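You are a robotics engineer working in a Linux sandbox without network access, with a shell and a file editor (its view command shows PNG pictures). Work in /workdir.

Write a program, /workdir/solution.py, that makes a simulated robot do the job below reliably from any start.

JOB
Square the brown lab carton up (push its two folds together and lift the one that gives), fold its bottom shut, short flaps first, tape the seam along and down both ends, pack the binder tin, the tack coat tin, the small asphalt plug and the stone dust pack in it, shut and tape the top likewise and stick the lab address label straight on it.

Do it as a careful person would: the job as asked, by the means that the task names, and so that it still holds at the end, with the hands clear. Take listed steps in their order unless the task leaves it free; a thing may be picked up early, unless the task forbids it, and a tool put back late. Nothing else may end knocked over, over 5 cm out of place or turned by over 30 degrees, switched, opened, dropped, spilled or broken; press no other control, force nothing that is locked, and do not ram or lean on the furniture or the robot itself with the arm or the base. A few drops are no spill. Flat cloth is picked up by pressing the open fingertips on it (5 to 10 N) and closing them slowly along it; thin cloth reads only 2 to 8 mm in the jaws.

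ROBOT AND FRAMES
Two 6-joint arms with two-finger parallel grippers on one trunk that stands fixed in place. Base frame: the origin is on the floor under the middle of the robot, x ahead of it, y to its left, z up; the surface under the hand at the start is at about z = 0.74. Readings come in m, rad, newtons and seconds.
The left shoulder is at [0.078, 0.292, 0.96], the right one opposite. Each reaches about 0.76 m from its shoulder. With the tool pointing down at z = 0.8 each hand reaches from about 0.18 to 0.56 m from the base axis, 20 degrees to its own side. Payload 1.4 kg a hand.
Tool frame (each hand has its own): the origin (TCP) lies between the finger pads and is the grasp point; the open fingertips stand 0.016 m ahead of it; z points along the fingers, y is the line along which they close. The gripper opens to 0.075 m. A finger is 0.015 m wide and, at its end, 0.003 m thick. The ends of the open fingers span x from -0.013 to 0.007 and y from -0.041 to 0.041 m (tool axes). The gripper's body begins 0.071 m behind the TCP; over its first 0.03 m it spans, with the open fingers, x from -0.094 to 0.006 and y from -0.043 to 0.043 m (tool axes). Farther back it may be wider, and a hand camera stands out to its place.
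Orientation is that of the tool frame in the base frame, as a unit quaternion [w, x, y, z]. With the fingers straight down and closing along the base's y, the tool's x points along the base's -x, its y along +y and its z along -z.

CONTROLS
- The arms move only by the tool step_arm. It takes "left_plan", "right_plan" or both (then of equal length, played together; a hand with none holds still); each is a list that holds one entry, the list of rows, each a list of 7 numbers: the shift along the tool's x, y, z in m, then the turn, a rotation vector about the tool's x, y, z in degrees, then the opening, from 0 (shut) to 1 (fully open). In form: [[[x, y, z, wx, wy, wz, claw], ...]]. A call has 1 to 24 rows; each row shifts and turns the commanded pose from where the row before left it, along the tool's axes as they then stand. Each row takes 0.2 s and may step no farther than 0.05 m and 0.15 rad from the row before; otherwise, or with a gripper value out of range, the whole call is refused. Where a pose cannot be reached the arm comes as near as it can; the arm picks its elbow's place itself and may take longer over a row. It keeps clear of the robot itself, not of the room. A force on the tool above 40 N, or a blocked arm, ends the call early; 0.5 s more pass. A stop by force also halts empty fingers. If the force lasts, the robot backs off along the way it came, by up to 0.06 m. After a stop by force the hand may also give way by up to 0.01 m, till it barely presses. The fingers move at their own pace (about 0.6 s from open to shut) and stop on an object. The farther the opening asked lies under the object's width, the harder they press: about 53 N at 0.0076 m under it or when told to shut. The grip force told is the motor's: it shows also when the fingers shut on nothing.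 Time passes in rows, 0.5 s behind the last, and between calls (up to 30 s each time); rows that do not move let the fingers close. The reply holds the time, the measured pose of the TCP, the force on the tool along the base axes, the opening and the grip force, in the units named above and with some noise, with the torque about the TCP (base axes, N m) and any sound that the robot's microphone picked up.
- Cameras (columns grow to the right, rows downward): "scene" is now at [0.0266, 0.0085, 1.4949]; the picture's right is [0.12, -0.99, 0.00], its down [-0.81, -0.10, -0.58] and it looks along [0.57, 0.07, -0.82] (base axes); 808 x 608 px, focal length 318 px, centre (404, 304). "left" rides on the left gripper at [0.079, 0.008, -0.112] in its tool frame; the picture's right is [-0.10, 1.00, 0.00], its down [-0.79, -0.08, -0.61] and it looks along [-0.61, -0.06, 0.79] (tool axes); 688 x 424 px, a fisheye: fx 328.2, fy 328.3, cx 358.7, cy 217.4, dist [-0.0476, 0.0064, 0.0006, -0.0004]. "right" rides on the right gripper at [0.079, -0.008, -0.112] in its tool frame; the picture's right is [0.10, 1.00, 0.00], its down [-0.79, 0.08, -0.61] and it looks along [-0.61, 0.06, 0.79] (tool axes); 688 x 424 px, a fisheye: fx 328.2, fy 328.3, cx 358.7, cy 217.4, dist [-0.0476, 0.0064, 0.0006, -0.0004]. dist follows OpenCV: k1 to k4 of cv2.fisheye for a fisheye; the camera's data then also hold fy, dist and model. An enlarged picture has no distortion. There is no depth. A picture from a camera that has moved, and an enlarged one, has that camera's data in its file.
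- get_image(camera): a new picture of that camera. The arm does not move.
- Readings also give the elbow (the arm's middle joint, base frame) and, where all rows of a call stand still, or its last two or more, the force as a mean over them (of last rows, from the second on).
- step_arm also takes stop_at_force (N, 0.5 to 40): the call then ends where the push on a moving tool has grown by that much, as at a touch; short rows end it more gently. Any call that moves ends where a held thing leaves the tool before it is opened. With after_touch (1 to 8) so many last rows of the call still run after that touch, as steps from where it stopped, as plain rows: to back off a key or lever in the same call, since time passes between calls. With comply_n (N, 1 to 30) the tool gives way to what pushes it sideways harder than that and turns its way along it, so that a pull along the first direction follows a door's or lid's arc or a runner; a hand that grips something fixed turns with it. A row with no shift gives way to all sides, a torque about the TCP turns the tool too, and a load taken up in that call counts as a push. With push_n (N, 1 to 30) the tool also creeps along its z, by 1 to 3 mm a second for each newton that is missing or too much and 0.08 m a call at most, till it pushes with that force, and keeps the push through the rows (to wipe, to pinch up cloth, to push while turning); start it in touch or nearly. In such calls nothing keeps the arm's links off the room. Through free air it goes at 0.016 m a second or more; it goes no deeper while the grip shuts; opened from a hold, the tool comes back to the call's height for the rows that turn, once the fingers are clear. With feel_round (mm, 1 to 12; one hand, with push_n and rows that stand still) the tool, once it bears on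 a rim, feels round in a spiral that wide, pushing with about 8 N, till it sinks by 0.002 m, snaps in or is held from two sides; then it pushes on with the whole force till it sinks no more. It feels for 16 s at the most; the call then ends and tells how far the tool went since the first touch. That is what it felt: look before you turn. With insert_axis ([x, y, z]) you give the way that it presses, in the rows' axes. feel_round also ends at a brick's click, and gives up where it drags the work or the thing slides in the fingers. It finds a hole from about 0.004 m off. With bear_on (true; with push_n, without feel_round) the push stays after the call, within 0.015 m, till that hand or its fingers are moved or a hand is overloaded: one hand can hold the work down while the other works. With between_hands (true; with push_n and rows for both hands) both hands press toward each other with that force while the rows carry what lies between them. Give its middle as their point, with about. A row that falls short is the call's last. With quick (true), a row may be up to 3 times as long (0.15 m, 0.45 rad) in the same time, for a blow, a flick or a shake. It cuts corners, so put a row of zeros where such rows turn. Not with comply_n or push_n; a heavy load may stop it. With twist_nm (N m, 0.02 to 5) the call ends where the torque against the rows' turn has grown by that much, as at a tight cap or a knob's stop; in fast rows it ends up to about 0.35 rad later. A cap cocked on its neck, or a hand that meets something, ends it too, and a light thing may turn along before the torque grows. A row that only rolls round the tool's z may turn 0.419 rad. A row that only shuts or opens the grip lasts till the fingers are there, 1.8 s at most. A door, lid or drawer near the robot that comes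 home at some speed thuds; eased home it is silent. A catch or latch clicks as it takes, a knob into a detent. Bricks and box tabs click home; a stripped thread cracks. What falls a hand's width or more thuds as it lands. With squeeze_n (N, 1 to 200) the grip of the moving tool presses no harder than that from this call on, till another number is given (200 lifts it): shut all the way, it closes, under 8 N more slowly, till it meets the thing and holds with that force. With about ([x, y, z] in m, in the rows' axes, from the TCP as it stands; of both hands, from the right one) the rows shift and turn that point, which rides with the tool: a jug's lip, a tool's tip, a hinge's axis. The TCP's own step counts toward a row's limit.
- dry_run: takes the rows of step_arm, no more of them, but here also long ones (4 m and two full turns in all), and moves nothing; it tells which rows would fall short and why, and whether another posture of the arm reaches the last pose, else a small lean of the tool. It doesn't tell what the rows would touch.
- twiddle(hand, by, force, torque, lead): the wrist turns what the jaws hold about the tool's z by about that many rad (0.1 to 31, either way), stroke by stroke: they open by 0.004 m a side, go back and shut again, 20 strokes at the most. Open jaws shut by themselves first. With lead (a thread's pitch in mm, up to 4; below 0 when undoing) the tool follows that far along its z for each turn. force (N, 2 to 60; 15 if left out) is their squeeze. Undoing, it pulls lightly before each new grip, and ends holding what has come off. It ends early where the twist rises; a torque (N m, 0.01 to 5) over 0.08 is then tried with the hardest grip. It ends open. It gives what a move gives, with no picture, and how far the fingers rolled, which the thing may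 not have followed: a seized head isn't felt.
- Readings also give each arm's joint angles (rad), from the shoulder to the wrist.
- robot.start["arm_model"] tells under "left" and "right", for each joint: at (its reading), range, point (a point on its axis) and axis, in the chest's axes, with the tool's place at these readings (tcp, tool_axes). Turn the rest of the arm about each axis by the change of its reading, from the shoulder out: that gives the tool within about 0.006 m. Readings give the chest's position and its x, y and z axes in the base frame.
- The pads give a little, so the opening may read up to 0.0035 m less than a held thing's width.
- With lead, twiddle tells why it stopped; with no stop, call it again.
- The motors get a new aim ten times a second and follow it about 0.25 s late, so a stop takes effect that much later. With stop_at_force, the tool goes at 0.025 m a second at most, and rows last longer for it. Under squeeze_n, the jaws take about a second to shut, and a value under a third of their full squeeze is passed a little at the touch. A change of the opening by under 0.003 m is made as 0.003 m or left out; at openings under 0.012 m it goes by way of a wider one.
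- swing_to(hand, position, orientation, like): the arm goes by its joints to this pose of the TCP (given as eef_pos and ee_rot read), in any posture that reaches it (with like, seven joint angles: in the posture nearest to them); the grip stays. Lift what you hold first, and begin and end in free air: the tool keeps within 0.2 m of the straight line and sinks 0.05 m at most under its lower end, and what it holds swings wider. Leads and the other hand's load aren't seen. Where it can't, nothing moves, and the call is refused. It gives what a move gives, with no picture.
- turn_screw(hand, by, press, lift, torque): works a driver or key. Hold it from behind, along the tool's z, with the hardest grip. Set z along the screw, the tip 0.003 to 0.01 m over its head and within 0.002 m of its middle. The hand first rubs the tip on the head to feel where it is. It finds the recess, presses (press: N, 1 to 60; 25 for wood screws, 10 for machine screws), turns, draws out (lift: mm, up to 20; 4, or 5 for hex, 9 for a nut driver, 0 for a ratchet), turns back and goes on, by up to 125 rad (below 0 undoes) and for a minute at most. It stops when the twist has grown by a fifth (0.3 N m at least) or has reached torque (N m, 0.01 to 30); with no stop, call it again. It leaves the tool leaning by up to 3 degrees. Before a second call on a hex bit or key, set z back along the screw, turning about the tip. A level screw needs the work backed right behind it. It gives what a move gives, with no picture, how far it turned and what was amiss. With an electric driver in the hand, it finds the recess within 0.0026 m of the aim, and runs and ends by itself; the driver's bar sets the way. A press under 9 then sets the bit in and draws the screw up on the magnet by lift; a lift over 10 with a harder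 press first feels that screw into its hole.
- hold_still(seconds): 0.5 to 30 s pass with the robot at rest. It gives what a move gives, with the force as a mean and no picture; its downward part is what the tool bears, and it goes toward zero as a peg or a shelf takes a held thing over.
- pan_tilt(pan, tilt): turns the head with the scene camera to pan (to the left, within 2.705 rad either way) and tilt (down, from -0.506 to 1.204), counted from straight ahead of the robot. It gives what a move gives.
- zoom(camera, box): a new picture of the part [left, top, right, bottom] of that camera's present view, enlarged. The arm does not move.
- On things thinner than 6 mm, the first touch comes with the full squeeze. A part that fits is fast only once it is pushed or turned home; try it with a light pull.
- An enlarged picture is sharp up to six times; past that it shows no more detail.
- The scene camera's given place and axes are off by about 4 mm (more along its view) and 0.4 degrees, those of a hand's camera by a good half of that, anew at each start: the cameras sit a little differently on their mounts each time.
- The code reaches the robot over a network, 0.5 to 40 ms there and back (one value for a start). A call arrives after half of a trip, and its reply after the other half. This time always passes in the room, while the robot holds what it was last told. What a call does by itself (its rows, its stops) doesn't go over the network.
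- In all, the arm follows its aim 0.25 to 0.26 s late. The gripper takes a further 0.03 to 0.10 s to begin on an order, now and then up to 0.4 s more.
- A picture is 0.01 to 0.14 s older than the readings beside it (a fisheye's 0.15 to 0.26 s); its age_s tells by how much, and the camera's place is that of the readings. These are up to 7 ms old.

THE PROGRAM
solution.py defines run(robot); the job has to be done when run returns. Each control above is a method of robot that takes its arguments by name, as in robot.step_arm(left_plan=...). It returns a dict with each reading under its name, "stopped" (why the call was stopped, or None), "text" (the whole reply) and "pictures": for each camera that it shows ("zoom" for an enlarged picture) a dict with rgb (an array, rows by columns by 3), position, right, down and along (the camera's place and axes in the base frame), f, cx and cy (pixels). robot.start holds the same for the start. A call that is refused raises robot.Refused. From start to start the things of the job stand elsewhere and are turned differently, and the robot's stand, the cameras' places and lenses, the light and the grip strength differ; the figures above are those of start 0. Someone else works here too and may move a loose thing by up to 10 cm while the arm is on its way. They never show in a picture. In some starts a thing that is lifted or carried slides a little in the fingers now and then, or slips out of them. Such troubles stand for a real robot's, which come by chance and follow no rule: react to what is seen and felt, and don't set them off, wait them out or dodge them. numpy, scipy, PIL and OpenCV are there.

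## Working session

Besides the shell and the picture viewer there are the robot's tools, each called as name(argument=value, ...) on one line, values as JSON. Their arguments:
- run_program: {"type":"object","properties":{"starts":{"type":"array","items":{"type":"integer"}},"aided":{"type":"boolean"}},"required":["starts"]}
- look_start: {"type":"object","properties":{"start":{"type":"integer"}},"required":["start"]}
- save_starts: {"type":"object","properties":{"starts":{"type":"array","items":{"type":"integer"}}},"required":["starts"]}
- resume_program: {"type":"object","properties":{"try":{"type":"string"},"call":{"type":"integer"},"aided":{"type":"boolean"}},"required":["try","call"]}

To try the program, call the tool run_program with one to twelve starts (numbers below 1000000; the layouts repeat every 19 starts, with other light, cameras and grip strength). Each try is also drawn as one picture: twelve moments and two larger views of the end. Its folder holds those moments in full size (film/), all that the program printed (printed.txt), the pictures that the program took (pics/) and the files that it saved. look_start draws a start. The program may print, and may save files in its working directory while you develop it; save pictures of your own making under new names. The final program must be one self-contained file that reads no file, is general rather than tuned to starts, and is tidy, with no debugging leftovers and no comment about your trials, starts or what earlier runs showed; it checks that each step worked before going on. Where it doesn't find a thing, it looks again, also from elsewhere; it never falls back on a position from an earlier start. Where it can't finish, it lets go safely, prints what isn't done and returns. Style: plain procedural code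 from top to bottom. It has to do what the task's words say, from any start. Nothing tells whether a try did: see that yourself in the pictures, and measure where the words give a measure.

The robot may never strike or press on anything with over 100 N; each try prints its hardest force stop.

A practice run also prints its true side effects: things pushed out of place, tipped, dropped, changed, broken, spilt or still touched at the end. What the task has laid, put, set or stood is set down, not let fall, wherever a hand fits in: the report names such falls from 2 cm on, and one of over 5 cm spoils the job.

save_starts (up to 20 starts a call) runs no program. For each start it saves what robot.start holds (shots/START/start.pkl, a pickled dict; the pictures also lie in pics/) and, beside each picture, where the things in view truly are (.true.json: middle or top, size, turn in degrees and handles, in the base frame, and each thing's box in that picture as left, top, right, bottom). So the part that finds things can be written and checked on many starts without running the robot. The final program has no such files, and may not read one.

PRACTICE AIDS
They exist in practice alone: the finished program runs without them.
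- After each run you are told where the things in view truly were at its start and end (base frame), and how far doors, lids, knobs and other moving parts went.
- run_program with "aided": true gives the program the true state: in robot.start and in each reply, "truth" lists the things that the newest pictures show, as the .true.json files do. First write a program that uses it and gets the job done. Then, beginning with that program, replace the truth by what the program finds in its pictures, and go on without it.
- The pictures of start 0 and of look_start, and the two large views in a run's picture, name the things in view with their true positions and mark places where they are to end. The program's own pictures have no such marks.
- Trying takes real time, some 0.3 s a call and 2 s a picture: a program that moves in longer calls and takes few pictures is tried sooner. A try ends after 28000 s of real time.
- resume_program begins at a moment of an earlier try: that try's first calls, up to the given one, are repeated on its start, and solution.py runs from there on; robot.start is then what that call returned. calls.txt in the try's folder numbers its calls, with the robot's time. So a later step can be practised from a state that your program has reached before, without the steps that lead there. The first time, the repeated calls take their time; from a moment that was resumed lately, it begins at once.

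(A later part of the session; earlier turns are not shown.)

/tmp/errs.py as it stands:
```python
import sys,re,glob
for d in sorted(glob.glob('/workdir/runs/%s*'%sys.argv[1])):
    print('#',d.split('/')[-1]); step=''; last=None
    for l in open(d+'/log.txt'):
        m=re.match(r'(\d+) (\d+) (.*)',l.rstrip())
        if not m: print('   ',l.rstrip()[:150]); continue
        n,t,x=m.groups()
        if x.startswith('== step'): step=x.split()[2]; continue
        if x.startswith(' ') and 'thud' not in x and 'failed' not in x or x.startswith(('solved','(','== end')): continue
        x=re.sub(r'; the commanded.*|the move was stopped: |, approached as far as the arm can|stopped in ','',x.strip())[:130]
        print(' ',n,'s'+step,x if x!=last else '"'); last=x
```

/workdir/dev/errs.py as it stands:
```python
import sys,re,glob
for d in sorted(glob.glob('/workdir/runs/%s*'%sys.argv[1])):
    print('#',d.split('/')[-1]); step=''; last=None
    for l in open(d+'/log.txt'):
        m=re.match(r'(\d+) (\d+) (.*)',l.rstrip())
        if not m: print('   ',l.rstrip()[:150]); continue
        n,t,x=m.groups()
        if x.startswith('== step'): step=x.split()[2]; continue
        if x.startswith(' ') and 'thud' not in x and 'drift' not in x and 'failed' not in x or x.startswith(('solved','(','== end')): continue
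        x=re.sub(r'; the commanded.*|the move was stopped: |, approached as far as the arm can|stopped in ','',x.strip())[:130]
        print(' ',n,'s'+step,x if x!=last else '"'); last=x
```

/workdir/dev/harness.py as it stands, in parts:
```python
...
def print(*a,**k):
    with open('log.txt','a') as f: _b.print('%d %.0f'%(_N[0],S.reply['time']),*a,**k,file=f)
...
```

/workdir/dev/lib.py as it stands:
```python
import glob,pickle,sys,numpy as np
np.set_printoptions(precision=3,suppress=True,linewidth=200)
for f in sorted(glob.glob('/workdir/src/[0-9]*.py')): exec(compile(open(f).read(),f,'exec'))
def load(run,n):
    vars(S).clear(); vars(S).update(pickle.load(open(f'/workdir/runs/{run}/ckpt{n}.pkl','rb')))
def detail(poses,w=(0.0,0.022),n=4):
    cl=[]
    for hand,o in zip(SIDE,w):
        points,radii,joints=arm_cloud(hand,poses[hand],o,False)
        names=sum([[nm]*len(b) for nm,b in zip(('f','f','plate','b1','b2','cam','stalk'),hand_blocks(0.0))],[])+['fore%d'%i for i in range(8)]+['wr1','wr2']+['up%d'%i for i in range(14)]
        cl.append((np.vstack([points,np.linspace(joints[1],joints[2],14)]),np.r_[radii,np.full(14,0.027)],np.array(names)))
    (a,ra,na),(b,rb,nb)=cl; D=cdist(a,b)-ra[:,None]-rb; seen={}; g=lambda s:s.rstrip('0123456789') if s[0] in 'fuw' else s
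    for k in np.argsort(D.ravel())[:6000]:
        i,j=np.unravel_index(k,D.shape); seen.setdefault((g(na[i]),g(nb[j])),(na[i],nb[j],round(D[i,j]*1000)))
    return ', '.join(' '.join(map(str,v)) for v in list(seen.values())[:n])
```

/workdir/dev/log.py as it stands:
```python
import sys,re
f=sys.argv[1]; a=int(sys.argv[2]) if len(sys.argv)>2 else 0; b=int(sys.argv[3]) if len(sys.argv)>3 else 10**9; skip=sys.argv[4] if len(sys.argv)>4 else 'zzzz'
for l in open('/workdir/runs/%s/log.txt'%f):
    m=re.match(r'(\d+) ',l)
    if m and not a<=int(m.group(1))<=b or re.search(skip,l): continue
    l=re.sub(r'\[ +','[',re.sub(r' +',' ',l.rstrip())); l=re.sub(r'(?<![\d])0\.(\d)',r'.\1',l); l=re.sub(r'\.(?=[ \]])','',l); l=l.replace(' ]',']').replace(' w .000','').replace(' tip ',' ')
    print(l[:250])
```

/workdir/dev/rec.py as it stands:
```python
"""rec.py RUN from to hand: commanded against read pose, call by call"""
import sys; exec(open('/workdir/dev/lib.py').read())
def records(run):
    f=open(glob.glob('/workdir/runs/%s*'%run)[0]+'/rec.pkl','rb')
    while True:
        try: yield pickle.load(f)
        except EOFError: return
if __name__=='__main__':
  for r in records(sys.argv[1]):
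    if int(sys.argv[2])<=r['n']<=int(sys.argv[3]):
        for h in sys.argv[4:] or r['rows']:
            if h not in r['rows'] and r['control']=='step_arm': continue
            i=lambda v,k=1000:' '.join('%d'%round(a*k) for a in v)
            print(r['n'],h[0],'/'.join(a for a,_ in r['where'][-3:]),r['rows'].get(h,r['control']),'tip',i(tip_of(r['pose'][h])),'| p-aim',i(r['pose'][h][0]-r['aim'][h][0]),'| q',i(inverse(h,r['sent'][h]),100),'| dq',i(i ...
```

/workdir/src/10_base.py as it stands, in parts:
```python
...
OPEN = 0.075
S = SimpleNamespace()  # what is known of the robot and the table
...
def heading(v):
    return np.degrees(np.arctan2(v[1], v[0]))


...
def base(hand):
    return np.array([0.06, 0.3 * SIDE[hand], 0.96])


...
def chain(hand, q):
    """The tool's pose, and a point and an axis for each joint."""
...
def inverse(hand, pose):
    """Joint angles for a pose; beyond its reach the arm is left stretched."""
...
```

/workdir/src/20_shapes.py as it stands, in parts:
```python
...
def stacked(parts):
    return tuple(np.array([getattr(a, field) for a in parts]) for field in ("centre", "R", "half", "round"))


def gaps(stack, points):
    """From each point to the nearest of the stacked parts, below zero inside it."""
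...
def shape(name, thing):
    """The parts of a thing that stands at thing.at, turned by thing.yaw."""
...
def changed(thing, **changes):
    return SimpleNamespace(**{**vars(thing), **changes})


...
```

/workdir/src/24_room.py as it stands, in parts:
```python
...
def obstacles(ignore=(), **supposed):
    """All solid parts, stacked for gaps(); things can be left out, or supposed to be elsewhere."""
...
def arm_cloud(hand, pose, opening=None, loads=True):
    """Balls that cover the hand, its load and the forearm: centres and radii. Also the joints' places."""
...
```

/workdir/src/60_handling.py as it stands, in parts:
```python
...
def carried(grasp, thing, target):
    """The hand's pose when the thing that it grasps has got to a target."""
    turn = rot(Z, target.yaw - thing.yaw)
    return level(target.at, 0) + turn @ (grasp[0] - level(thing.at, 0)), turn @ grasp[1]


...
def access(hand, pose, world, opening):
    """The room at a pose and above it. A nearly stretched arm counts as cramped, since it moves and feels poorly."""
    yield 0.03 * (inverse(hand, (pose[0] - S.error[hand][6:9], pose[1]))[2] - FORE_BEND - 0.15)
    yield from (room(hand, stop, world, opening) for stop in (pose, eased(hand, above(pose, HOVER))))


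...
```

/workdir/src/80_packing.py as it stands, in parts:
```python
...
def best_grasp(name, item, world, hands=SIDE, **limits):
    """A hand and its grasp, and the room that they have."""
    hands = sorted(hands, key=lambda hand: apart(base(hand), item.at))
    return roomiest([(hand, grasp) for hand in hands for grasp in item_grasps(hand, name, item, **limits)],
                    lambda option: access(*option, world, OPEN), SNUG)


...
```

```bash
cd /workdir; cat src/70_turning.py src/75_closing.py
```

```text
# ---------------------------------------------------------------- carrying and turning the carton

TIP_EDGE = 0.007 * X  # the fingertips' edge on the camera's side
CLASP_FORCE = 11


def quartered(carton):
    """The carton after a quarter turn that takes its near side up."""
    if carton.stance != "lying":
        return changed(carton, stance="lying", upper=carton.lower, lower=carton.upper)
    return changed(carton, stance="upright" if carton.lower == SHUT else "on flaps")


def clasp(hand, hold, stop, out=0.0, force=0.0):
    """Open fingertips on an end wall at a stop of the carton's flight. They hold only if they lean less than 45."""
    (swing, lean, roll), (point, yaw, done) = hold, stop
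    inward = SIDE[hand] * toward(yaw)
    R = leaning(inward, sin(swing - done) * toward(yaw + 90) - cos(swing - done) * Z, lean) @ rot(Z, roll)
    touch = point - inward * (LONG / 2 + BOARD + out)
    return pushing(hand, tip_at(touch, R, cos(roll) * TIP_EDGE), force * inward, touch)


def flight(carton, target, turn, offset):
    """The carton's way just over the table: the point that the hands hold, the yaw and the turn so far."""
    centre, u, v = frame(carton)
    held = centre + offset[0] * v + offset[1] * Z
    profile = (np.vstack([corners(a) for a in shape("carton", carton)]) - held) @ np.column_stack([v, Z])
    end = carton_centre(target) + (offset[0] * cos(turn) + offset[1] * sin(turn)) * toward(target.yaw + 90)
    stops = []
    for share in np.linspace(0, 1, 19 if turn else 5):
        depth = (profile @ [sin(turn * share), -cos(turn * share)]).max()
        stops.append((level(held + (end - held) * share, TABLE + depth),
                      carton.yaw + (target.yaw - carton.yaw) * share, turn * share))
    return stops


def carry_carton(targets, turn=0):
    """Between both hands to the first of some places that has room, with a quarter turn if asked."""
    carton, others, here = S.things["carton"], obstacles(["carton"]), obstacles()
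    rise = (0.025 if turn else 0.012) * Z
    holds = list(product((58, 50, 66, 42) if turn else (0, 15, -15, 30, -30, 45, -45), (35, 30, 38), (0, 180)))
    if not turn:
        offsets = [(0, 0)] if carton.stance == "on flaps" else [(0, 0.025), (0, 0.037)]
    elif carton.stance == "lying":
        offsets = [(-0.022 * (carton.lower == SHUT), up) for up in (0.03, 0.04, 0.015)]
    else:
        offsets = [(0, 0), (-0.02, 0)]

    def best_hold(hand, target, offset):
        stops, there = flight(carton, target, turn, offset), obstacles(carton=target)

        def measures(hold):
            for stop, world in ((stops[0], here), (stops[-1], there)):
                yield room(hand, clasp(hand, hold, stop, 0.02), world, OPEN)
                yield room(hand, clasp(hand, hold, stop), others, OPEN)
                yield 0.4 * freedom(hand, clasp(hand, hold, stop, 0, CLASP_FORCE)) + 0.004
            yield from (room(hand, moved(clasp(hand, hold, stop), rise), others, OPEN) for stop in stops[1::4])
        return roomiest(holds, measures, 0.01)

    def measures(option):
        yield spacing("carton", option[0]) - 0.005
        yield from (best_hold(hand, *option)[1] for hand in SIDE)

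    target, offset = choose(product(targets, offsets), measures, "carry the carton", 0.007)
    stops, chosen = flight(carton, target, turn, offset), {hand: best_hold(hand, target, offset)[0] for hand in SIDE}

    def hands(stop, up=0.0, out=0.0, force=0.0):
        return {hand: moved(clasp(hand, hold, stop, out, force), up * rise) for hand, hold in chosen.items()}

    def check():
        if abs(np.linalg.norm(tip("left") - tip("right")) - LONG - 0.012) > 0.022:
            raise Trouble("the carton is not between the hands")

    travel(hands(stops[0], out=0.03), OPEN)
    move(together(hands(stops[0], out=0.01), hands(stops[0]), hands(stops[0], force=CLASP_FORCE)), 0.008)
    check()
    move(together(*(hands(stop, 1, force=CLASP_FORCE) for stop in stops)), 0.012)
    move(together(hands(stops[-1], force=CLASP_FORCE)), 0.005)
    note("carton", target)
    check()
    move(together(hands(stops[-1], force=5), hands(stops[-1]), hands(stops[-1], out=0.03)), 0.008)


def places(carton, x, y, spread=0.02):
    """Places for the carton round a wanted one, the nearest first."""
    steps = sorted(product((0, -1, 1, -2), (0, -1, 1, -2, 2)), key=lambda step: np.hypot(*step))
    return [changed(carton, at=np.array([x, y]) + spread * np.array(step), yaw=-90.0, fold=90.0) for step in steps
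            if x + spread * step[0] > S.table[0] + 0.095]


def work_places(carton):
    return places(carton, max(0.39, S.table[0] + 0.125), -0.12)


def taping_places(carton):
    return places(carton, 0.41, -0.15)


def turning_places(carton):
    return work_places(carton)[:1] + [changed(place, yaw=yaw) for y, yaw in ((-0.08, -90.0), (-0.12, -102.0))
                                      for place in places(carton, max(0.37, S.table[0] + 0.125), y)[:9]]


def bring_carton(targets, tolerance=0.025):
    """See to it that the carton stands square to the robot at one of some places."""
    for _ in range(3):
        survey()
        carton = see_carton()
        wanted = choose(targets(carton), lambda place: [spacing("carton", place)], "put the carton", 0.017)
        if apart(carton.at, wanted.at) < tolerance and abs(carton.yaw - wanted.yaw) < 200 * tolerance:
            return carton
        carry_carton([place for place in targets(carton) if apart(place.at, wanted.at) < tolerance])
    raise Trouble("the carton does not stay where it is put")


def turn_carton(stance):
    for _ in range(4):
        survey()
        guesses = [S.things["carton"]]
        for _ in range(3):
            guesses.append(quartered(guesses[-1]))
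        carton = see_carton(*guesses)
        if carton.stance == stance:
            return
        carry_carton(turning_places(quartered(carton)), 90)
    raise Trouble("the carton does not stand")


# ---------------------------------------------------------------- folding the flaps

def set_flaps(**angles):
    carton = S.things["carton"]
    note("carton", changed(carton, upper=tuple(angles.get(name, old) for name, old in zip(("left", "right", "near", "far"), carton.upper))))


def fold_short_flaps():
    """Both at once and far into the carton, so that they spring back to level."""
    centre, u, _ = frame()
    hinges = {hand: centre - side * LONG / 2 * u + (WALL / 2 - BOARD) * Z for hand, side in SIDE.items()}

    def fingers(angle, force=0.0, off=0.0, steep=78):
        poses = {}
        for hand, side in SIDE.items():
            along, out = cos(angle) * Z + sin(angle) * side * u, sin(angle) * Z - cos(angle) * side * u
            R = leaning(side * u, -Z, np.interp(angle, (0, 110, 150), (40, 60, steep))) @ rot(Z, 180)
            touch = hinges[hand] + np.interp(angle, (90, 150), (0.06, 0.048)) * along + (0.003 + off) * out
            poses[hand] = pushing(hand, tip_at(touch, R, TIP_EDGE), -force * out, touch)
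        return poses

    travel(fingers(0, off=0.03), 0.0)
    move(together(*(fingers(angle, np.interp(angle, (30, 120), (0, 6))) for angle in (*range(0, 131, 10), 137))))
    wait(8)
    reached = [(tip(hand) - hinges[hand]) @ np.column_stack([Z, side * u]) for hand, side in SIDE.items()]
    move(together(*(fingers(angle, steep=68) for angle in range(130, 59, -10))))
    move(together({hand: moved(pose, 0.05 * Z) for hand, pose in fingers(60).items()}), 0.015)
    if min(heading(way) % 360 for way in reached) < 135:
        raise Trouble("the short flaps did not go down far enough")
    note("carton", changed(S.things["carton"], fold=90.0))
    set_flaps(left=90, right=90)


def fold_long_flap(name):
    """Both hands bear on the flap's edge and roll it down; it springs back half the way."""
    carton = see_carton()
    centre, u, v = frame()
    inward = v if name == "near" else -v
    hinge = centre + WALL / 2 * Z - (SHORT + BOARD) / 2 * inward
    pitch, bearing = (-2, np.array([-0.02, 0.005, -0.013])) if name == "near" else (28, np.array([0.01, 0.012, -0.028]))

    def fingers(angle, force=0.0, up=0.0):
        poses, slant = {}, min(8, 90 - angle)
        for hand, side in SIDE.items():
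            touch = hinge + FLAP * (cos(angle) * Z + sin(angle) * inward) + up * Z - 0.055 * side * u
            rest = tip_at(touch, rot(v, -50 * side) @ tool(carton.yaw + 90, pitch), bearing * (1, side, 1))
            poses[hand] = pushing(hand, rest, force * (sin(slant) * inward - cos(slant) * Z), touch)
        return poses

    travel(fingers(0, up=0.035), 0.0)
    move(together(fingers(0), fingers(0, 6)), 0.008)
    move(together(*(fingers(angle, 8) for angle in np.linspace(0, 90, 13)[1:])), 0.007)
    wait(6)
    short = min(tip(hand)[2] - tip_of(flat)[2] for hand, flat in fingers(90).items())
    move(together(fingers(90), *(fingers(angle, up=0.012) for angle in (80, 70, 60, 50)), fingers(40, up=0.04)), 0.015)
    if short > 0.025:
        set_flaps(left=60, right=60)
        raise Trouble(f"the {name} long flap did not go down")
    set_flaps(**{name: 50})


def fold_flaps():
    bring_carton(work_places)
    if min(S.things["carton"].upper[:2]) < 90:
        fold_short_flaps()
    for k, name in ((2, "near"), (3, "far")):
        if S.things["carton"].upper[k] < 50:
            park()
            fold_long_flap(name)


# ---------------------------------------------------------------- taping

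ROLLER_RADIUS = 0.013
CANT = 2.5  # the loaded wrist rides higher than it is aimed, and the tape sticks only under a level roller
ABOVE = forward("left", np.array([-0.55, -0.15, 1.35, 0.3, -0.2, 1.5]))  # clear of the gun's way


def roller_in_hand():
    load = S.held["right"]
    return load.grasp[1].T @ (level(load.thing.at, GUN_Z) + rot(Z, load.thing.yaw) @ GUN_ROLLER - load.grasp[0])


def gun_pose(point, yaw, lead, force=np.zeros(3)):
    """The right hand's aim for the roller to be at a point, the handle leading it leftward by an angle."""
    load, u = S.held["right"], toward(yaw)
    R = rot(u, -CANT) @ axes(sin(lead) * u - cos(lead) * Z, toward(yaw + 90)) @ tool(load.thing.yaw - 180).T @ load.grasp[1]
    return pushing("right", (point - R @ roller_in_hand(), R), force, point)


def taped(picture, start, end, across):
    """Whether a strip of the carton has tape on it, which is far less blue than the card on either side."""
    points = np.linspace(start, end, 16)[:, None] + np.array([-0.048, -0.011, 0.011, 0.048])[:, None] * across
    logs = np.log(sample(picture, cv2.GaussianBlur(picture.rgb.astype(np.float32), (0, 0), 1.5), points) + 4)
    warm, seen = logs[..., 0] - logs[..., 2], sample(picture, 1 - hidden(picture), points) > 0
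    tape, card = warm[:, 1:3][seen[:, 1:3]], warm[:, ::3][seen[:, ::3]]
    return min(len(tape), len(card)) > 7 and np.mean(tape > np.median(card) + 0.22) > 0.85


def check_tape():
    """The head looks at the seam, and each hand at its end of the carton."""
    park()
    carton = S.things["carton"]
    see_carton(changed(carton, upper=SHUT), changed(carton, upper=(90, 90, 50, 50)))
    centre, u, v = frame()
    middle = centre + (WALL / 2 + BOARD) * Z
    if not taped(close_up(middle, 0.16), middle - 0.115 * u, middle + 0.115 * u, v):
        raise Trouble("the seam is not taped all along")
    note("carton", changed(S.things["carton"], upper=SHUT))
    for hand, side in SIDE.items():
        edge = centre + WALL / 2 * Z - side * (LONG / 2 + BOARD) * u
        stops = viewpoints(hand, edge - 0.025 * Z, unit(0.7 * Z - side * u - 0.3 * v), 0.2, 0.3)
        for stop in islice((stop for stop in stops if side * (stop[0] + stop[1] @ LENS - edge) @ u < -0.1), 2):
            travel({hand: stop}, OPEN)
            wait(0.5)
            if taped(photo(hand), edge - 0.008 * Z, edge - 0.04 * Z, v):
                break
        else:
            raise Trouble(f"the tape does not run down the {hand} end")


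def hold_long_flaps():
    """A left finger on each long flap keeps the seam shut. Gives the hand's pose without the push."""
    centre, u, _ = frame()
    rest = choose([tip_at(centre + (WALL / 2 + BOARD) * Z - back * u, leaning(u, -Z, lean) @ rot(Z, 180))
                   for back, lean in ((0.06, 55), (0.07, 50), (0.075, 44))],
                  lambda rest: [freedom("left", moved(rest, 0.075 * Z))], "hold the long flaps", 0.03)
    travel({"left": moved(rest, 0.075 * Z)}, OPEN)
    for height, force in ((0.035, 0), (0.03, 10), (0.015, 14), (0, 17)):
        move({"left": [pushing("left", moved(rest, height * Z), -force * Z)]}, 0.008)
    if pose("left")[0][2] > rest[0][2] + 0.012:
        raise Trouble("the long flaps do not shut")
    return rest


def tape_seam():
    """Up the right wall, along the seam and down the left wall; then the tape is drawn over the blade."""
    locate("gun")
    bring_carton(taping_places, 0.014)
    take_gun(taping_grasp(S.things["gun"]))
    regauge_gun(on_table=True)
    lift("right")
    rest = hold_long_flaps()
    resting = S.things["carton"]
    carton = see_carton(changed(resting, upper=SHUT))
    note("carton", changed(carton, upper=resting.upper))
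    centre, u, v = frame()
    top, wall = WALL / 2 + BOARD + ROLLER_RADIUS, LONG / 2 + BOARD + ROLLER_RADIUS

    def gun(along, height, lead, force=np.zeros(3)):
        return gun_pose(centre + along * u + height * Z - 0.002 * v, carton.yaw, lead, force)

    def press(along, height, lead):
        return gun(along + 0.002, top + height, lead, 6 * u - 0.5 * Z)

    def reached():
        p, R = pose("right")
        return (p + R @ roller_in_hand() - centre) @ u

    def roll(step, *stops):
        move({"right": list(stops)}, step, 0.05)
        check_load("right")

    def brace(style, up=0.0, force=0.0):
        point = centre + (WALL / 2 + BOARD + up) * Z + style[0] * u + style[1] * v
        return pushing("left", tip_at(point, tool(heading(point - base("left")), 27, 103, style[2])), -force * (Z + u / 4))

    def measures(option):
        drop, lead, *style = option
        for right in (gun(-0.152, top - 0.043, lead), gun(-0.165, top - 0.08, lead - drop)):
            yield room("right", right, obstacles(["carton"])) + 0.008
        for left, right in product((brace(style, 0, 12), brace(style, 0.03)),
                                   (gun(-0.157, top - 0.021, lead), press(0.004 - wall, -0.076, lead - drop))):
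            yield min(between_arms({"left": left, "right": right}, loads=False), 0.4 * freedom("left", left))
        yield between_arms({"left": brace(style), "right": gun(-0.15, top - 0.021, lead)}) + 0.01

    drop, lead, *style = choose(product((0, 7, 14), (85, 92, 98), (-0.02, -0.045, 0), (-0.012, -0.035, 0.035), (-20, -10)),
                                measures, "tape the left wall", 0.025)
    halfway = choose((0.02, 0.03, 0.04, 0.05), lambda along: [between_arms(
        {"left": S.aim["left"], "right": gun(along, top, -5, -9 * Z - u)}, loads=False)], "tape the seam", -0.004, -0.012)
    travel({"right": gun(wall + 0.035, -0.014, -5)})
    regauge_gun()
    S.heard = ""
    roll(0.006, gun(wall + 0.02, -0.014, -5), gun(wall, -0.014, -5, -4 * u))
    roll(0.004, gun(wall, 0.031, -5, 0.5 * Z - 4 * u), gun(wall - 0.004, top, -5, 0.5 * Z - 1.5 * u))
    if "rip" not in S.heard:
        raise Trouble("the tape did not stick to the carton")
    roll(0.005, gun(0.118, top + 0.005, -5))
    regauge_gun()
    roll(0.005, gun(0.118, top, -5, -8 * Z))
    roll(0.006, gun(halfway, top, -5, -9 * Z - u))
    note("carton", carton)
    move({"left": [moved(rest, 0.01 * Z), moved(rest, 0.06 * Z - 0.05 * u)]}, 0.012)
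    travel({"left": ABOVE}, 0.0)
    regauge_gun()
    roll(0.008, gun(-0.04, top, 35, -8 * Z - u))
    roll(0.008, gun(-0.105, top, 85, -6 * Z))
    roll(0.004, gun(-0.15, top - 0.003, lead, -3.5 * Z))
    roll(0.004, gun(-0.157, top - 0.021, lead))
    travel({"left": brace(style, 0.03)})
    move({"left": [brace(style), brace(style, 0, 12)]}, 0.008)
    regauge_gun()
    roll(0.004, gun(-0.152, top - 0.043, lead))
    roll(0.004, press(0.004 - wall, -0.043, lead))
    felt = np.clip(reached(), -wall, 0.02 - wall)
    roll(0.004, press(felt, -0.043, lead), press(felt, -0.076, lead - drop))
    roll(0.006, gun(-0.165, top - 0.08, lead - drop))
    move({"left": [brace(style, 0.03)]})
    park("left")
    roll(0.012, gun(-0.175, 0.01, 35), gun(-0.17, 0.11, 22))
    roll(0.03, gun(0.1, 0.11, 0))
    regauge_gun()
    put_down("right", S.held["right"].thing)
    check_tape()
```

```bash
cd /workdir; cat src/85_label.py src/30_pictures.py
```

```text
# ---------------------------------------------------------------- the label

THIRD = LABEL[0] / 3  # the label bends at its thirds
DIPS = (60, 68, 76, 83)
BACK_OFF = 0.018  # the lower finger comes down this far from the label's end


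def pinching(point, forward, dip, style, opening=0.0):
    """The left hand with its lower fingertip at a point. The pads' plane dips along the label by
    an angle; the style tells which finger is the lower one and how the hand is swung in that plane."""
    side, swing = style
    z, down = cos(dip) * forward - sin(dip) * Z, -sin(dip) * forward - cos(dip) * Z
    return tip_at(point - opening / 2 * down, axes(side * cross(down, z), z) @ rot(Y, side * swing))


def pinch_depth(dip):
    """How far the lower fingertip can reach past the label's edge before the upper one meets the label."""
    return min(0.014, OPEN * cos(dip) / sin(dip) - 0.001)


def picking(label, dip, style, raised=0.0, opening=OPEN, back=-0.003):
    """The lower finger at the label's overhanging end, which it has raised by an angle."""
    f = toward(label.yaw)
    edge = level(label.at, LABEL_Z) - (THIRD / 2 + back) * f + THIRD * (sin(raised) * Z - cos(raised) * f)
    return pinching(edge + pinch_depth(dip) * (cos(dip) * f - sin(dip) * Z), f, dip, style, opening)


def laying(middle, u, style, free, slope, up=0.0):
    """The hand when the label's far end is in its place and its free length slopes up by an angle."""
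    point = middle + LABEL[0] / 2 * u + free * (sin(slope) * Z - cos(slope) * u) + up * Z
    return pinching(point, u, np.interp(slope, (5, 25, 56), (30, 35, 45)), style)


def label_place():
    centre, u, v = frame()
    return centre + (WALL / 2 + BOARD) * Z - 0.043 * v, u


def take_label():
    """Raise the overhanging end with one finger and shut the other on it."""
    label, (middle, u) = locate("label"), label_place()
    world, above_carton = obstacles(["label", "feeder"]), obstacles(["carton"])

    def measures(option):
        dip, style = option[0], option[1:]
        yield room("left", picking(label, dip, style, back=BACK_OFF), world, OPEN)
        yield room("left", moved(picking(label, dip, style, back=BACK_OFF), 0.04 * Z), world, OPEN)
        yield room("left", moved(picking(label, dip, style, dip, 0.0), 0.05 * Z), world, 0.0)
        yield from (room("left", laying(middle, u, style, 0.1, slope, up), above_carton, 0.0) for slope, up in ((5, 0), (56, 0.04)))

    options = sorted(product(DIPS, (1, -1), range(-45, 46, 15)), key=lambda option: option[0] + abs(option[2]) / 2)
    S.pinches.append(choose([option for option in options if option not in S.pinches[-1:]], measures, "pinch the label", 0.01))
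    dip, *style = S.pinches[-1]
    travel({"left": moved(picking(label, dip, style, back=BACK_OFF), 0.04 * Z)}, OPEN)
    label = note("label", spot("left", "label"))
    ready = picking(label, dip, style, back=BACK_OFF)
    move({"left": [moved(ready, 0.006 * Z)]}, 0.008)
    settle({"left": moved(ready, 0.006 * Z)})
    offset = S.aim["left"][0] - ready[0] - 0.006 * Z
    move({"left": [moved(stop, offset) for stop in (ready, *(picking(label, dip, style, raised) for raised in (0, 15, 30)))]}, 0.003)
    for raised, opening in zip(np.linspace(30, dip, 6)[1:], np.linspace(OPEN, 0, 6)[1:]):
        S.claw["left"] = opening
        move({"left": [moved(picking(label, dip, style, raised, opening), offset)]}, 0.005)
    grip("left", 0.0, squeeze_n=200)
    shift("left", 0.08 * Z, 0.005)
    hanging = part((0, 0, 0.06), rot(Y, -style[0] * style[1]), (LABEL[1] / 2, 0.02, 0.06))
    S.held["left"] = SimpleNamespace(name="label", width=width("left"), weight=0.0, centre=np.zeros(3), skin=skin([hanging]),
                                     style=style, free=LABEL[0] - pinch_depth(dip))
    del S.things["label"]
    park()
    if seen_from_head("label", label):
        S.held["left"] = None
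        note("label", label)
        raise Trouble("the label stayed on its feeder")


def lay_label():
    """Its far end goes down first. The right hand holds it down while the left one pulls off the glue."""
    see_carton()
    load, (middle, u) = S.held["left"], label_place()

    def hand(slope, up=0.0):
        return laying(middle, u, load.style, load.free - 0.002, slope, up)

    def finger(along, force=0.0, up=0.0):
        return pushing("right", tip_at(middle + along * u + up * Z, tool(heading(u) + 170, 25, 0)), -force * Z)

    travel({"left": hand(56, 0.04)})
    move({"left": [hand(56, 0.012)]})
    settle({"left": hand(56, 0.012)})
    S.held["left"] = None
    move({"left": [hand(56, -0.002), *(hand(slope) for slope in (40, 25, 12, 6))]}, 0.005)
    travel({"right": finger(0.02, up=0.04)}, 0.0)
    move({"right": [finger(0.02), finger(0.02, 10)]}, 0.008)
    grip("left", 0.012)
    shift("left", -0.03 * u + 0.004 * Z, 0.004)
    shift("left", -0.02 * u + 0.05 * Z, 0.006)
    park("left")
    for start, along in ((0.02, -0.04), (-0.04, 0.04)):
        move({"right": [finger(start), finger(start, up=0.02), finger(along, up=0.02), finger(along), finger(along, 8)]}, 0.008)
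    move({"right": [finger(0.04), finger(0.04, up=0.05)]}, 0.012)


def stick_label():
    if "label" in S.things:
        take_label()
    if S.held["left"]:
        lay_label()
    park()
    see_carton()
    middle, u = label_place()
    fit = match(aimed(close_up(middle, 0.11), middle, 0.11, 300), "white",
                lambda n: placed(LOOKS["label"].parts, level(n, middle[2]), rot(Z, n[2])), [*middle[:2], heading(u)], [0.01, 0.01, 4])
    if fit.share < 0.65 or abs(fit.numbers[2] - heading(u)) > 10:
        raise Trouble("the label does not lie straight on the carton")


# ---------------------------------------------------------------- pictures

def project(picture, points):
    x, y, z = np.moveaxis((points - picture.position) @ picture.R, -1, 0)
    if picture.dist is None:
        scale = 1 / np.maximum(z, 1e-3)
    else:
        radius = np.hypot(x, y) + 1e-12
        angle = np.arctan2(radius, z)
        scale = angle * np.polyval([*picture.dist[::-1], 1], angle ** 2) / radius
    return np.stack([x * scale, y * scale], -1) * picture.f + picture.middle


def rays(picture, pixels):
    """Lines of sight of a picture without distortion."""
    flat = (np.asarray(pixels, float) - picture.middle) / picture.f
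    return np.concatenate([flat, np.ones_like(flat[..., :1])], -1) @ picture.R.T


def meet(picture, sight, point, normal):
    """Where lines of sight meet a plane."""
    return picture.position + sight * ((point - picture.position) @ normal / (sight @ normal))[..., None]


def sample(picture, image, points):
    pixels = project(picture, points).astype(np.float32)
    return cv2.remap(image, pixels[..., 0], pixels[..., 1], cv2.INTER_LINEAR)


def developed(reply, key, camera):
    """A picture of a reply, with the camera's place as the robot tells it."""
    data = reply["pictures"][key]
    R = Rotation.from_matrix(np.column_stack([data["right"], data["down"], data["along"]])).as_matrix()
    picture = SimpleNamespace(camera=camera, rgb=np.asarray(data["rgb"]), f=data["f"], dist=data.get("dist"),
                              middle=np.array([data["cx"], data["cy"]]) - 0.5, told=(np.array(data["position"]), R))
    if camera != "scene":
        p, held = read_pose(S.reply, camera)
        picture.q = inverse(camera, (p, held))
        picture.mount = held.T @ (picture.told[0] - p), held.T @ R
    return corrected(picture, S.error)


def corrected(picture, errors):
    """The picture with its camera where it truly was."""
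    error = errors[picture.camera]
    if picture.camera == "scene":
        return changed(picture, position=picture.told[0] + error[:3], R=turned(error[3:]) @ picture.told[1])
    p, R = true_pose(picture.camera, picture.q, error)
    return changed(picture, position=p + R @ (picture.mount[0] + error[9:12]),
                   R=R @ turned(error[12:]) @ picture.mount[1])


def photo(camera):
    return developed(ask("get_image", camera=camera), camera, camera)


def close_up(point, radius):
    """An enlarged picture of the scene camera round a point."""
    wide = S.overview
    height, width = wide.rgb.shape[:2]
    half = np.clip(radius * wide.f / ((point - wide.position) @ wide.R[:, 2]), height / 12, height / 2 - 1)
    half = np.array([half * width / height, half])
    middle = np.clip(project(wide, point), half, [width, height] - half)
    return developed(ask("zoom", camera="scene", box=[float(a) for a in (*(middle - half), *(middle + half))]),
                     "zoom", "scene")


def aimed(picture, point, radius, size=420):
    """The part of a picture round a point, as seen by a camera without distortion that looks straight at it."""
    along = unit(point - picture.position)
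    view = changed(picture, R=axes(unit(cross(picture.R[:, 1], along)), along), dist=None,
                   f=size / 2 * max(np.linalg.norm(point - picture.position) / radius, 0.7),
                   middle=np.full(2, size / 2 - 0.5))
    points = view.position + rays(view, np.moveaxis(np.indices((size, size))[::-1], 0, -1))
    view.rgb = sample(picture, picture.rgb, points)
    view.grey = table_colour(picture)
    return view


def table_colour(picture):
    """The colour of the bare table in this picture, against which all other colours are judged."""
    grid = np.stack(np.meshgrid(np.arange(0.28, 0.75, 0.005), np.arange(-0.6, 0.6, 0.005), [TABLE]), -1)[:, :, 0]
    pixels = sample(picture, picture.rgb, grid).reshape(-1, 3).astype(float)
    pixels = pixels[(pixels.min(1) > 0.72 * pixels.max(1)) & (pixels.mean(1) > 85) & (pixels.mean(1) < 200)]
    if len(pixels) > 150:
        S.grey[picture.camera] = np.median(pixels, 0)
    return S.grey[picture.camera]


def ramp(values, low, high):
    return np.clip((values - low) / (high - low), 0, 1)


def likeness(rgb, grey, colour):
    """For each pixel, from 0 to 1, how well it fits a named colour."""
    logs = np.log(cv2.GaussianBlur(rgb.astype(np.float32), (0, 0), 1.0) + 4) - np.log(np.float32(grey) + 4)
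    red, yellow, light = logs[..., 0] - logs[..., 1], logs[..., 1] - logs[..., 2], logs.mean(-1)
    warm, plain = red + yellow, ramp(np.abs(red) + np.abs(yellow), 0.4, 0.2)
    if colour == "card":
        return ramp(warm, 0.1, 0.4) * ramp(yellow - 0.4 * red, -0.05, 0.05) * ramp(light, -2.2, -1.8)
    if colour == "bare card":
        return ramp(warm, 0.1, 0.4) * ramp(warm, 0.9, 0.7) * ramp(light, -1.6, -1.2)
    if colour == "gun":
        return ramp(warm, 0.4, 0.8)
    if colour == "red":
        return ramp(red - yellow, 0.15, 0.5)
    if colour == "orange":
        return ramp(yellow, 0.4, 0.55) * ramp(red, 0.25, 0.35)
    if colour == "blue":
        return ramp(-warm, 0.2, 0.6) * ramp(-yellow, 0.05, 0.2)
    if colour == "green":
        return ramp(yellow - red, 0.15, 0.55) * ramp(-red, 0.05, 0.25)
    if colour == "dark":
        return ramp(light, -0.3, -0.6) * ramp(np.abs(warm), 0.7, 0.4)
    if colour == "white":
        return ramp(light, 0.05, 0.25) * plain
    return ramp(light, -0.5, -0.3) * ramp(np.abs(red) + np.abs(yellow), 0.16, 0.1)


def outline(picture, clouds, paints=repeat(1)):
    """The mask of the pixels that convex clouds of points cover; a paint of 0 rubs out what lies behind."""
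    mask = np.zeros(picture.rgb.shape[:2], np.uint8)
    for cloud, paint in zip(clouds, paints):
        cloud = cloud[(cloud - picture.position) @ picture.R[:, 2] > 0.01]
        if len(cloud) > 2:
            pixels = np.clip(project(picture, cloud), -4000, 4000) * 16
            cv2.fillConvexPoly(mask, cv2.convexHull(pixels.astype(np.int32)), paint, shift=4)
    return mask


def hidden(picture, names=()):
    """The mask of the pixels that the robot, the named things or the picture's border take up."""
    clouds = [np.array([[x, y, 0.86] for x in np.linspace(-0.1, 0.152, 8) for y in np.linspace(-0.4, 0.4, 9)])]
    for hand in SIDE:
        p, R = pose(hand)
        blocks = hand_blocks(width(hand))
        own = picture.camera == hand
        clouds += [p + block @ R.T for block in (blocks[:3] if own else blocks)]
        if S.held[hand] and S.held[hand].name in names:
            clouds.append(p + S.held[hand].skin @ R.T)
        if not own:
            joints = chain(hand, inverse(hand, (p, R)))[1]
            clouds += [np.vstack([joints[k] + 0.04 * BOX_CORNERS, joints[k + 1] + 0.035 * BOX_CORNERS]) for k in (1, 2, 3)]
    clouds += [corners(a) for name in names if name in S.things for a in shape(name, S.things[name])]
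    mask = outline(picture, clouds) | (picture.rgb.max(-1) == 0)
    return cv2.dilate(mask, np.ones((7, 7), np.uint8))


def match(view, colour, parts_for, start, steps, ignore=(), paints=repeat(1)):
    """Fit the outline of a shape to the pixels of a colour. Gives the shape's numbers, a score, the
    share of its visible outline that has the colour, and the share of it that is visible."""
    seen = 1 - hidden(view, ignore)
    gain = (2 * likeness(view.rgb, view.grey, colour) - 1) * seen

    def mask(numbers):
        return outline(view, [corners(a) for a in parts_for(numbers)], paints)

    def score(numbers):
        return cv2.sumElems(cv2.copyTo(gain, mask(numbers)))[0]

    best, steps = np.array(start, float), np.diag(steps)
    steps = steps[steps.any(1)]
    top = score(best)
    for scale in (1, 0.5, 0.25, 0.12, 0.06, 0.03):
        for _ in range(12):
            before = top
            for step in np.vstack([steps, -steps]) * scale:
                value = score(best + step)
                if value > top:
                    best, top = best + step, value
            if top == before:
                break
    whole, visible = int(mask(best).sum()), int((mask(best) & seen).sum())
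    return SimpleNamespace(numbers=best, score=top, share=0.5 + 0.5 * top / max(visible, 1), visible=visible / max(whole, 1))
```

```bash
cd /workdir; cat dev/sub.py; cp -r src /tmp/src_089; python3 dev/errs.py 089 | head -70
```

```text
def sub(f,a,b,n=1):
    import glob
    f=glob.glob('/workdir/src/%s*'%f)[0] if f[0].isdigit() else '/workdir/'+f
    s=open(f).read(); assert s.count(a)==n,(f,a,s.count(a)); open(f,'w').write(s.replace(a,b))
# 089_start152
  85 s3 stage_gun: row 6 (right hand): the held thing left the tool
  85 s3 withdraw: the gun slipped out of the fingers
  325 s12 tape_seam: the gun does not lie right in the fingers
  514 s15 pack: row 7 (left hand): the held thing left the tool
  515 s15 withdraw: the stone dust pack slipped out of the fingers
  786 s20 stick_label: the label is no longer where it was
# 089_start153
  445 s16 pack: the tack coat tin is no longer where it was
  490 s16 pack: row 4 (right hand): the held thing left the tool
  490 s16 withdraw: the tack coat tin slipped out of the fingers
# 089_start155
  699 s21 return_gun: row 7 (right hand): the held thing left the tool
  700 s21 withdraw: the gun slipped out of the fingers
# 089_start158
  501 s17 pack: the small asphalt plug is no longer where it was
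  511 s17 "
  521 s17 "
  531 s17 "
  541 s17 "
  551 s17 "
  553 s17 FAILED pack the small asphalt plug
# 089_start159
  393 s15 pack: right hand out of reach: row 4 (row 4: the arm would meet the robot's body; short by 0.005 m and 0.0 rad)
  411 s15 "
# 089_start160
# 089_start161
  332 s14 pack: a hand is held up
  368 s14 "
  382 s14 withdraw: right hand out of reach: row 4 (row 4: the arm can't take that pose from this posture; short by 0.007 m and 0.0 rad)
  383 s14 withdraw: no free way was found for the arm
  539 s16 pack: row 8 (right hand): the held thing left the tool
  539 s16 withdraw: the tack coat tin slipped out of the fingers
  560 s16 pack: row 7 (right hand): the held thing left the tool
  560 s16 withdraw: the tack coat tin slipped out of the fingers
# 089_start163
  511 s17 pack: the small asphalt plug is no longer where it was
  522 s17 "
  534 s17 "
  547 s17 "
  559 s17 "
  571 s17 "
  572 s17 FAILED pack the small asphalt plug
# 089_start164
  287 s12 tape_seam: the seam is not taped all along
  491 s15 pack: row 2 (right hand): the arm was blocked (forearm on something outside)
  502 s16 !! heard: thud
  634 s19 regauge [-0.6 -0.5 -2.7] -0.5 t0 ripheard: snapheard: thud
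  644 s19 regauge [ 6.1  3.  -0.3] 2.8 t91 ripheard: snapheard: thud
# 089_start166
# 089_start167
  259 s12 tape_seam: row 12 (right hand): the arm was blocked
  484 s15 pack: row 4 (right hand): the arm was blocked (forearm on something outside)
  504 s15 pack: the stone dust pack is no longer where it was
  573 s15 pack: row 4 (right hand): the arm was blocked (forearm on something outside)
  614 s15 "
  666 s15 "
  707 s15 pack: row 2 (right hand): the arm was blocked (forearm on something outside)
  718 s15 FAILED pack the stone dust pack
# 089_start169
  672 s21 return_gun: the carton does not stay where it is put
  699 s21 "
  719 s21 !! drift right [12.  1.  1.]
  726 s21 return_gun: the carton does not stay where it is put
  737 s21 !! drift right [15.  2.  3.]
  746 s21 !! drift right [12.  0.  2.]
  753 s21 return_gun: the carton does not stay where it is put
  755 s21 !! drift right [12.  3.  2.]
  764 s21 !! drift right [15. -3.  6.]
  773 s21 !! drift right [15.  0.  2.]
```

```bash
cd /workdir; python3 dev/rec.py 089_start161 324 334 right | cut -c1-260; python3 dev/rec.py 089_start159 388 394 right | cut -c1-260
```

```text
Traceback (most recent call last):
  File "/workdir/dev/rec.py", line 9, in <module>
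    for r in records(sys.argv[1]):
             ~~~~~~~^^^^^^^^^^^^^
  File "/workdir/dev/rec.py", line 4, in records
    f=open(glob.glob('/workdir/runs/%s*'%run)[0]+'/rec.pkl','rb')
FileNotFoundError: [Errno 2] No such file or directory: '/workdir/runs/089_start161/rec.pkl'
Traceback (most recent call last):
  File "/workdir/dev/rec.py", line 9, in <module>
    for r in records(sys.argv[1]):
             ~~~~~~~^^^^^^^^^^^^^
  File "/workdir/dev/rec.py", line 4, in records
    f=open(glob.glob('/workdir/runs/%s*'%run)[0]+'/rec.pkl','rb')
FileNotFoundError: [Errno 2] No such file or directory: '/workdir/runs/089_start159/rec.pkl'
```

```bash
cd /workdir; python3 dev/log.py 089_start161 318 336 | cut -c1-250; echo; python3 dev/log.py 089_start159 384 396 | cut -c1-250; cat dev/lib.py; ls runs/089_start161 | head -30
```

```text
321 556 seen scene binder tin err [1.5 -.6] share .91 vis 1.00
322 556 carton upright [.392 -.121] -90.2 fold 90.0 share .95 err [2.3 -1.8] 1.7 wall 89 bot -,-,-,- top -,-0,0,-
326 567 seen right binder tin err [7.4 5.6] share .94 vis 1.00
332 574 pack: a hand is held up

384 696 seen scene stone dust pack err [1.5 -1.6] .5 share .86 vis 1.00
385 696 carton upright [.391 -.12] -90.6 fold 90.0 share .93 err [2 -2.5] 1.4 wall 89 bot -,-,-,- top -,0,1,-
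389 705 seen right stone dust pack err [1.9 1] .0 share .83 vis 1.00
392 708 !! at [('take', 1242), ('shift', 585), ('move', 576)] ('left', array([.199, .524, 1.038]), [.4, -.1, .4]) ('right', array([.282, .112, .778]), [-.2, .3, 1.4])
393 708 pack: the move was stopped: right hand out of reach, approached as far as the arm can: row 4 (row 4: the arm would meet the robot's body; short by .005 m and .0 rad)
import glob,pickle,sys,numpy as np
np.set_printoptions(precision=3,suppress=True,linewidth=200)
for f in sorted(glob.glob('/workdir/src/[0-9]*.py')): exec(compile(open(f).read(),f,'exec'))
def load(run,n):
    vars(S).clear(); vars(S).update(pickle.load(open(f'/workdir/runs/{run}/ckpt{n}.pkl','rb')))
def detail(poses,w=(0.0,0.022),n=4):
    cl=[]
    for hand,o in zip(SIDE,w):
        points,radii,joints=arm_cloud(hand,poses[hand],o,False)
        names=sum([[nm]*len(b) for nm,b in zip(('f','f','plate','b1','b2','cam','stalk'),hand_blocks(0.0))],[])+['fore%d'%i for i in range(8)]+['wr1','wr2']+['up%d'%i for i in range(14)]
        cl.append((np.vstack([points,np.linspace(joints[1],joints[2],14)]),np.r_[radii,np.full(14,0.027)],np.array(names)))
    (a,ra,na),(b,rb,nb)=cl; D=cdist(a,b)-ra[:,None]-rb; seen={}; g=lambda s:s.rstrip('0123456789') if s[0] in 'fuw' else s
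    for k in np.argsort(D.ravel())[:6000]:
        i,j=np.unravel_index(k,D.shape); seen.setdefault((g(na[i]),g(nb[j])),(na[i],nb[j],round(D[i,j]*1000)))
    return ', '.join(' '.join(map(str,v)) for v in list(seen.values())[:n])
calib.pkl
calls.txt
ckpt0.pkl
ckpt1.pkl
ckpt10.pkl
ckpt11.pkl
ckpt12.pkl
ckpt13.pkl
ckpt14.pkl
ckpt15.pkl
ckpt16.pkl
ckpt17.pkl
ckpt18.pkl
ckpt19.pkl
ckpt2.pkl
ckpt20.pkl
ckpt21.pkl
ckpt22.pkl
ckpt3.pkl
ckpt4.pkl
ckpt5.pkl
ckpt6.pkl
ckpt7.pkl
ckpt8.pkl
ckpt9.pkl
film
film.png
log.txt
pics
printed.txt
```

```bash
cd /workdir; sed -n '326,334p' runs/089_start161/calls.txt | cut -c1-200; sed -n '362,370p' runs/089_start161/calls.txt | cut -c1-200;  python3 dev/log.py 089_start161 333 400 | cut -c1-250; cat > /tmp/t.py <<'E'
exec(open('/workdir/dev/lib.py').read())
load('089_start161',14)
print({k:(v.at[:2],round(v.yaw)) for k,v in S.things.items()}, S.table)
item=S.things['binder tin']
S.things['carton']=changed(S.things['carton'],at=np.array([.392,-.121]),yaw=-90.2)
world=obstacles(['binder tin'])
(h,g),free=best_grasp('binder tin',item,world,['right'],pitches=[0])
print(g,free,inverse('right',g), list(access(h,g,world,OPEN)))
pts,rad,j=arm_cloud('right',g,OPEN)
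_,o,piv=chain('right',inverse('right',g))
print(j)
car=stacked(shape('carton',S.things['carton']))
print(gaps(car,pts[-10:])-rad[-10:], gaps(car,pts[:-10]).min(), gaps(car,np.array([o[4]+0.04*piv[4]]))-0.036)
E
python3 /tmp/t.py
```

```text
326 567.1 s get_image
327 568.3 s step_arm
328 569.1 s step_arm
329 569.8 s step_arm
330 570.6 s step_arm
331 571.6 s step_arm
332 573.5 s step_arm
333 575.8 s step_arm
334 582.4 s step_arm
362 622.3 s step_arm
363 623.0 s step_arm
364 624.5 s step_arm
365 625.4 s step_arm
366 626.1 s step_arm
367 626.8 s step_arm
368 628.2 s step_arm
369 631.5 s step_arm
370 635.5 s step_arm
338 589 carton upright [.393 -.122] -91.3 fold 90.0 share .95 err [2.7 -.8] .6 wall 89 bot -,90,-,- top -,-0,0,-
338 589 choose put the carton (.39 -.12 -90) 52
340 589 seen scene binder tin err [1.7 -.8] share .91 vis 1.00
341 589 carton upright [.391 -.122] -90.3 fold 90.0 share .95 err [.8 -1.3] 1.6 wall 89 bot -,-,-,- top -,-0,0,-
345 600 seen right binder tin err [9.7 8.5] share .93 vis 1.00
368 628 pack: a hand is held up
381 646 !! at [('withdraw', 1294), ('put_down', 1276), ('move', 576)] ('left', array([.205, .524, 1.032]), [.0, -.7, -.1]) ('right', array([.376, .091, .778]), [-2.1, -1.7, -.4])
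382 646 withdraw: the move was stopped: right hand out of reach, approached as far as the arm can: row 4 (row 4: the arm can't take that pose from this posture; short by .007 m and .0 rad)
383 649 withdraw: no free way was found for the arm
387 658 seen scene binder tin err [2 -1.3] share .92 vis 1.00
388 658 carton upright [.407 -.19] -105.3 fold 90.0 share .95 err [3.2 .5] .6 wall 89 bot -,90,-,- top -,0,0,-
388 658 choose put the carton (.39 -.12 -90) 41
388 658 choose carry the carton [(.39 -.12 -90) [0 .025]] 14
396 678 carton upright [.394 -.12] -89.8 fold 90.0 share .95 err [2.1 -.9] 1.9 wall 89 bot 90,90,90,90 top 2,0,0,-
396 678 choose put the carton (.39 -.12 -90) 41
398 678 seen scene binder tin err [1.9 -1.3] share .91 vis 1.00
398 678 choose put the binder tin down (.36 .08 1) 9
{'poster': (array([0.729, 0.052]), 0), 'carton': (array([ 0.391, -0.12 ]), -90), 'feeder': (array([0.476, 0.38 ]), 0), 'label': (array([0.45, 0.38]), 0), 'binder tin': (array([0.686, 0.065]), 0), 'tack coat tin': (array([ 0.653, -0.101]), 0), 'small asphalt plug': (array([ 0.711, -0.332]), 0), 'stone dust pack': (array([0.627, 0.306]), 29), 'gun': (array([ 0.367, -0.588]), 37)} [ 0.268  0.968 -0.648  0.752]
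(array([0.686, 0.065, 0.768]), array([[-0.864, -0.504,  0.   ],
       [-0.504,  0.864,  0.   ],
       [ 0.   ,  0.   , -1.   ]])) -0.03 [0.528 1.506 0.24  1.395 0.    0.   ] [np.float64(-0.0045), np.float64(-0.03), np.float64(-0.03)]
[[ 0.06  -0.3    0.96 ]
 [ 0.077 -0.29   0.96 ]
 [ 0.305 -0.157  0.977]
 [ 0.522 -0.031  0.993]
 [ 0.522 -0.031  0.919]
 [ 0.522 -0.031  0.919]]
[0.012 0.022 0.044 0.06  0.039 0.026 0.027 0.04  0.013 0.005] 0.11250292121633378 [0.039]
```

```bash
cd /workdir; cat > /tmp/t.py <<'E'
exec(open('/workdir/dev/lib.py').read())
load('089_start161',14)
item=S.things['binder tin']
S.things['carton']=changed(S.things['carton'],at=np.array([.392,-.121]),yaw=-90.2)
world=obstacles(['binder tin'])
(h,g),free=best_grasp('binder tin',item,world)
car=stacked(shape('carton',S.things['carton']))
def show(h,g):
    q=inverse(h,g); pts,rad,j=arm_cloud(h,g,OPEN); _,o,piv=chain(h,q)
    print(h,g[0],g[1][:,2],'q',q,'room',list(access(h,g,world,OPEN)))
    print('  links',gaps(car,pts[-10:])-rad[-10:], 'hand',gaps(car,pts[:-10]).min(), 'housing',gaps(car,np.array([o[4]+0.04*piv[4]]))-0.036, o[4]+0.04*piv[4])
    print('  elbow',j[2],'wrist',j[3],'knuckle',j[4])
show(h,g)
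swing=heading(item.at-base(h)[:2])
spot_=np.array([.36,.08])
for turn in (0,30,-30):
    t=SimpleNamespace(at=spot_,yaw=item.yaw+heading(spot_-base(h)[:2])-swing+turn)
    show(h,carried(g,item,t))
E
python3 /tmp/t.py; python3 dev/log.py 089_start161 312 322 | cut -c1-250; ls runs/089_start161/pics | sed -n '1,400p' | awk -F_ '$1>=320 && $1<=390' | grep -v json | tr '\n' ' '
```

```text
left [0.688 0.064 0.771] [ 0.717 -0.269 -0.643] q [-0.359  1.29   0.818  0.161  0.    -0.   ] room [np.float64(0.01098566802684486), np.float64(0.01563768889816708), np.float64(0.07186352748774374)]
  links [0.187 0.172 0.156 0.141 0.126 0.11  0.1   0.099 0.103 0.114] hand 0.08989843645135603 housing [0.129] [0.619 0.09  0.942]
  elbow [0.316 0.204 1.033] wrist [0.542 0.119 0.959] knuckle [0.595 0.099 0.912]
left [0.361 0.079 0.771] [ 0.618 -0.453 -0.643] q [-0.633  0.451  2.595 -0.777  0.    -0.   ] room [np.float64(0.06558260287489083), np.float64(0.003841359437633393), np.float64(0.01999080697586356)]
  links [0.336 0.304 0.273 0.243 0.215 0.189 0.165 0.146 0.119 0.096] hand 0.003841359437633393 housing [0.08] [0.302 0.122 0.942]
  elbow [0.169 0.22  1.198] wrist [0.236 0.171 0.959] knuckle [0.282 0.138 0.912]
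left [0.362 0.08  0.771] [ 0.761 -0.083 -0.643] q [-0.8    0.463  2.494 -0.558  0.51  -0.489] room [np.float64(0.06254056454043463), np.float64(0.004048103674415203), np.float64(0.007868776537752614)]
  links [0.329 0.295 0.261 0.229 0.197 0.167 0.139 0.114 0.084 0.059] hand 0.004048103674415203 housing [0.032] [0.284 0.069 0.939]
  elbow [0.156 0.201 1.196] wrist [0.228 0.127 0.966] knuckle [0.263 0.091 0.912]
left [0.361 0.078 0.771] [ 0.308 -0.701 -0.643] q [-0.465  0.463  2.494 -0.558 -0.51   0.489] room [np.float64(0.06255515694749951), np.float64(0.01563768889816708), np.float64(0.047820289444195314)]
  links [0.341 0.309 0.279 0.249 0.222 0.196 0.173 0.155 0.137 0.125] hand 0.02186796788474438 housing [0.112] [0.347 0.156 0.939]
  elbow [0.183 0.238 1.196] wrist [0.276 0.192 0.966] knuckle [0.321 0.169 0.912]
321 556 seen scene binder tin err [1.5 -.6] share .91 vis 1.00
322 556 carton upright [.392 -.121] -90.2 fold 90.0 share .95 err [2.3 -1.8] 1.7 wall 89 bot -,-,-,- top -,-0,0,-
320_scene.png 321_zoom.png 330_scene.png 331_zoom.png 332_scene.png 333_zoom.png 334_scene.png 335_zoom.png 338_left.png 361_scene.png 362_zoom.png 363_zoom.png 367_right.png 379_scene.png 380_zoom.png 381_scene.png 382_zoom.png 383_zoom.png 387_right.png 
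```

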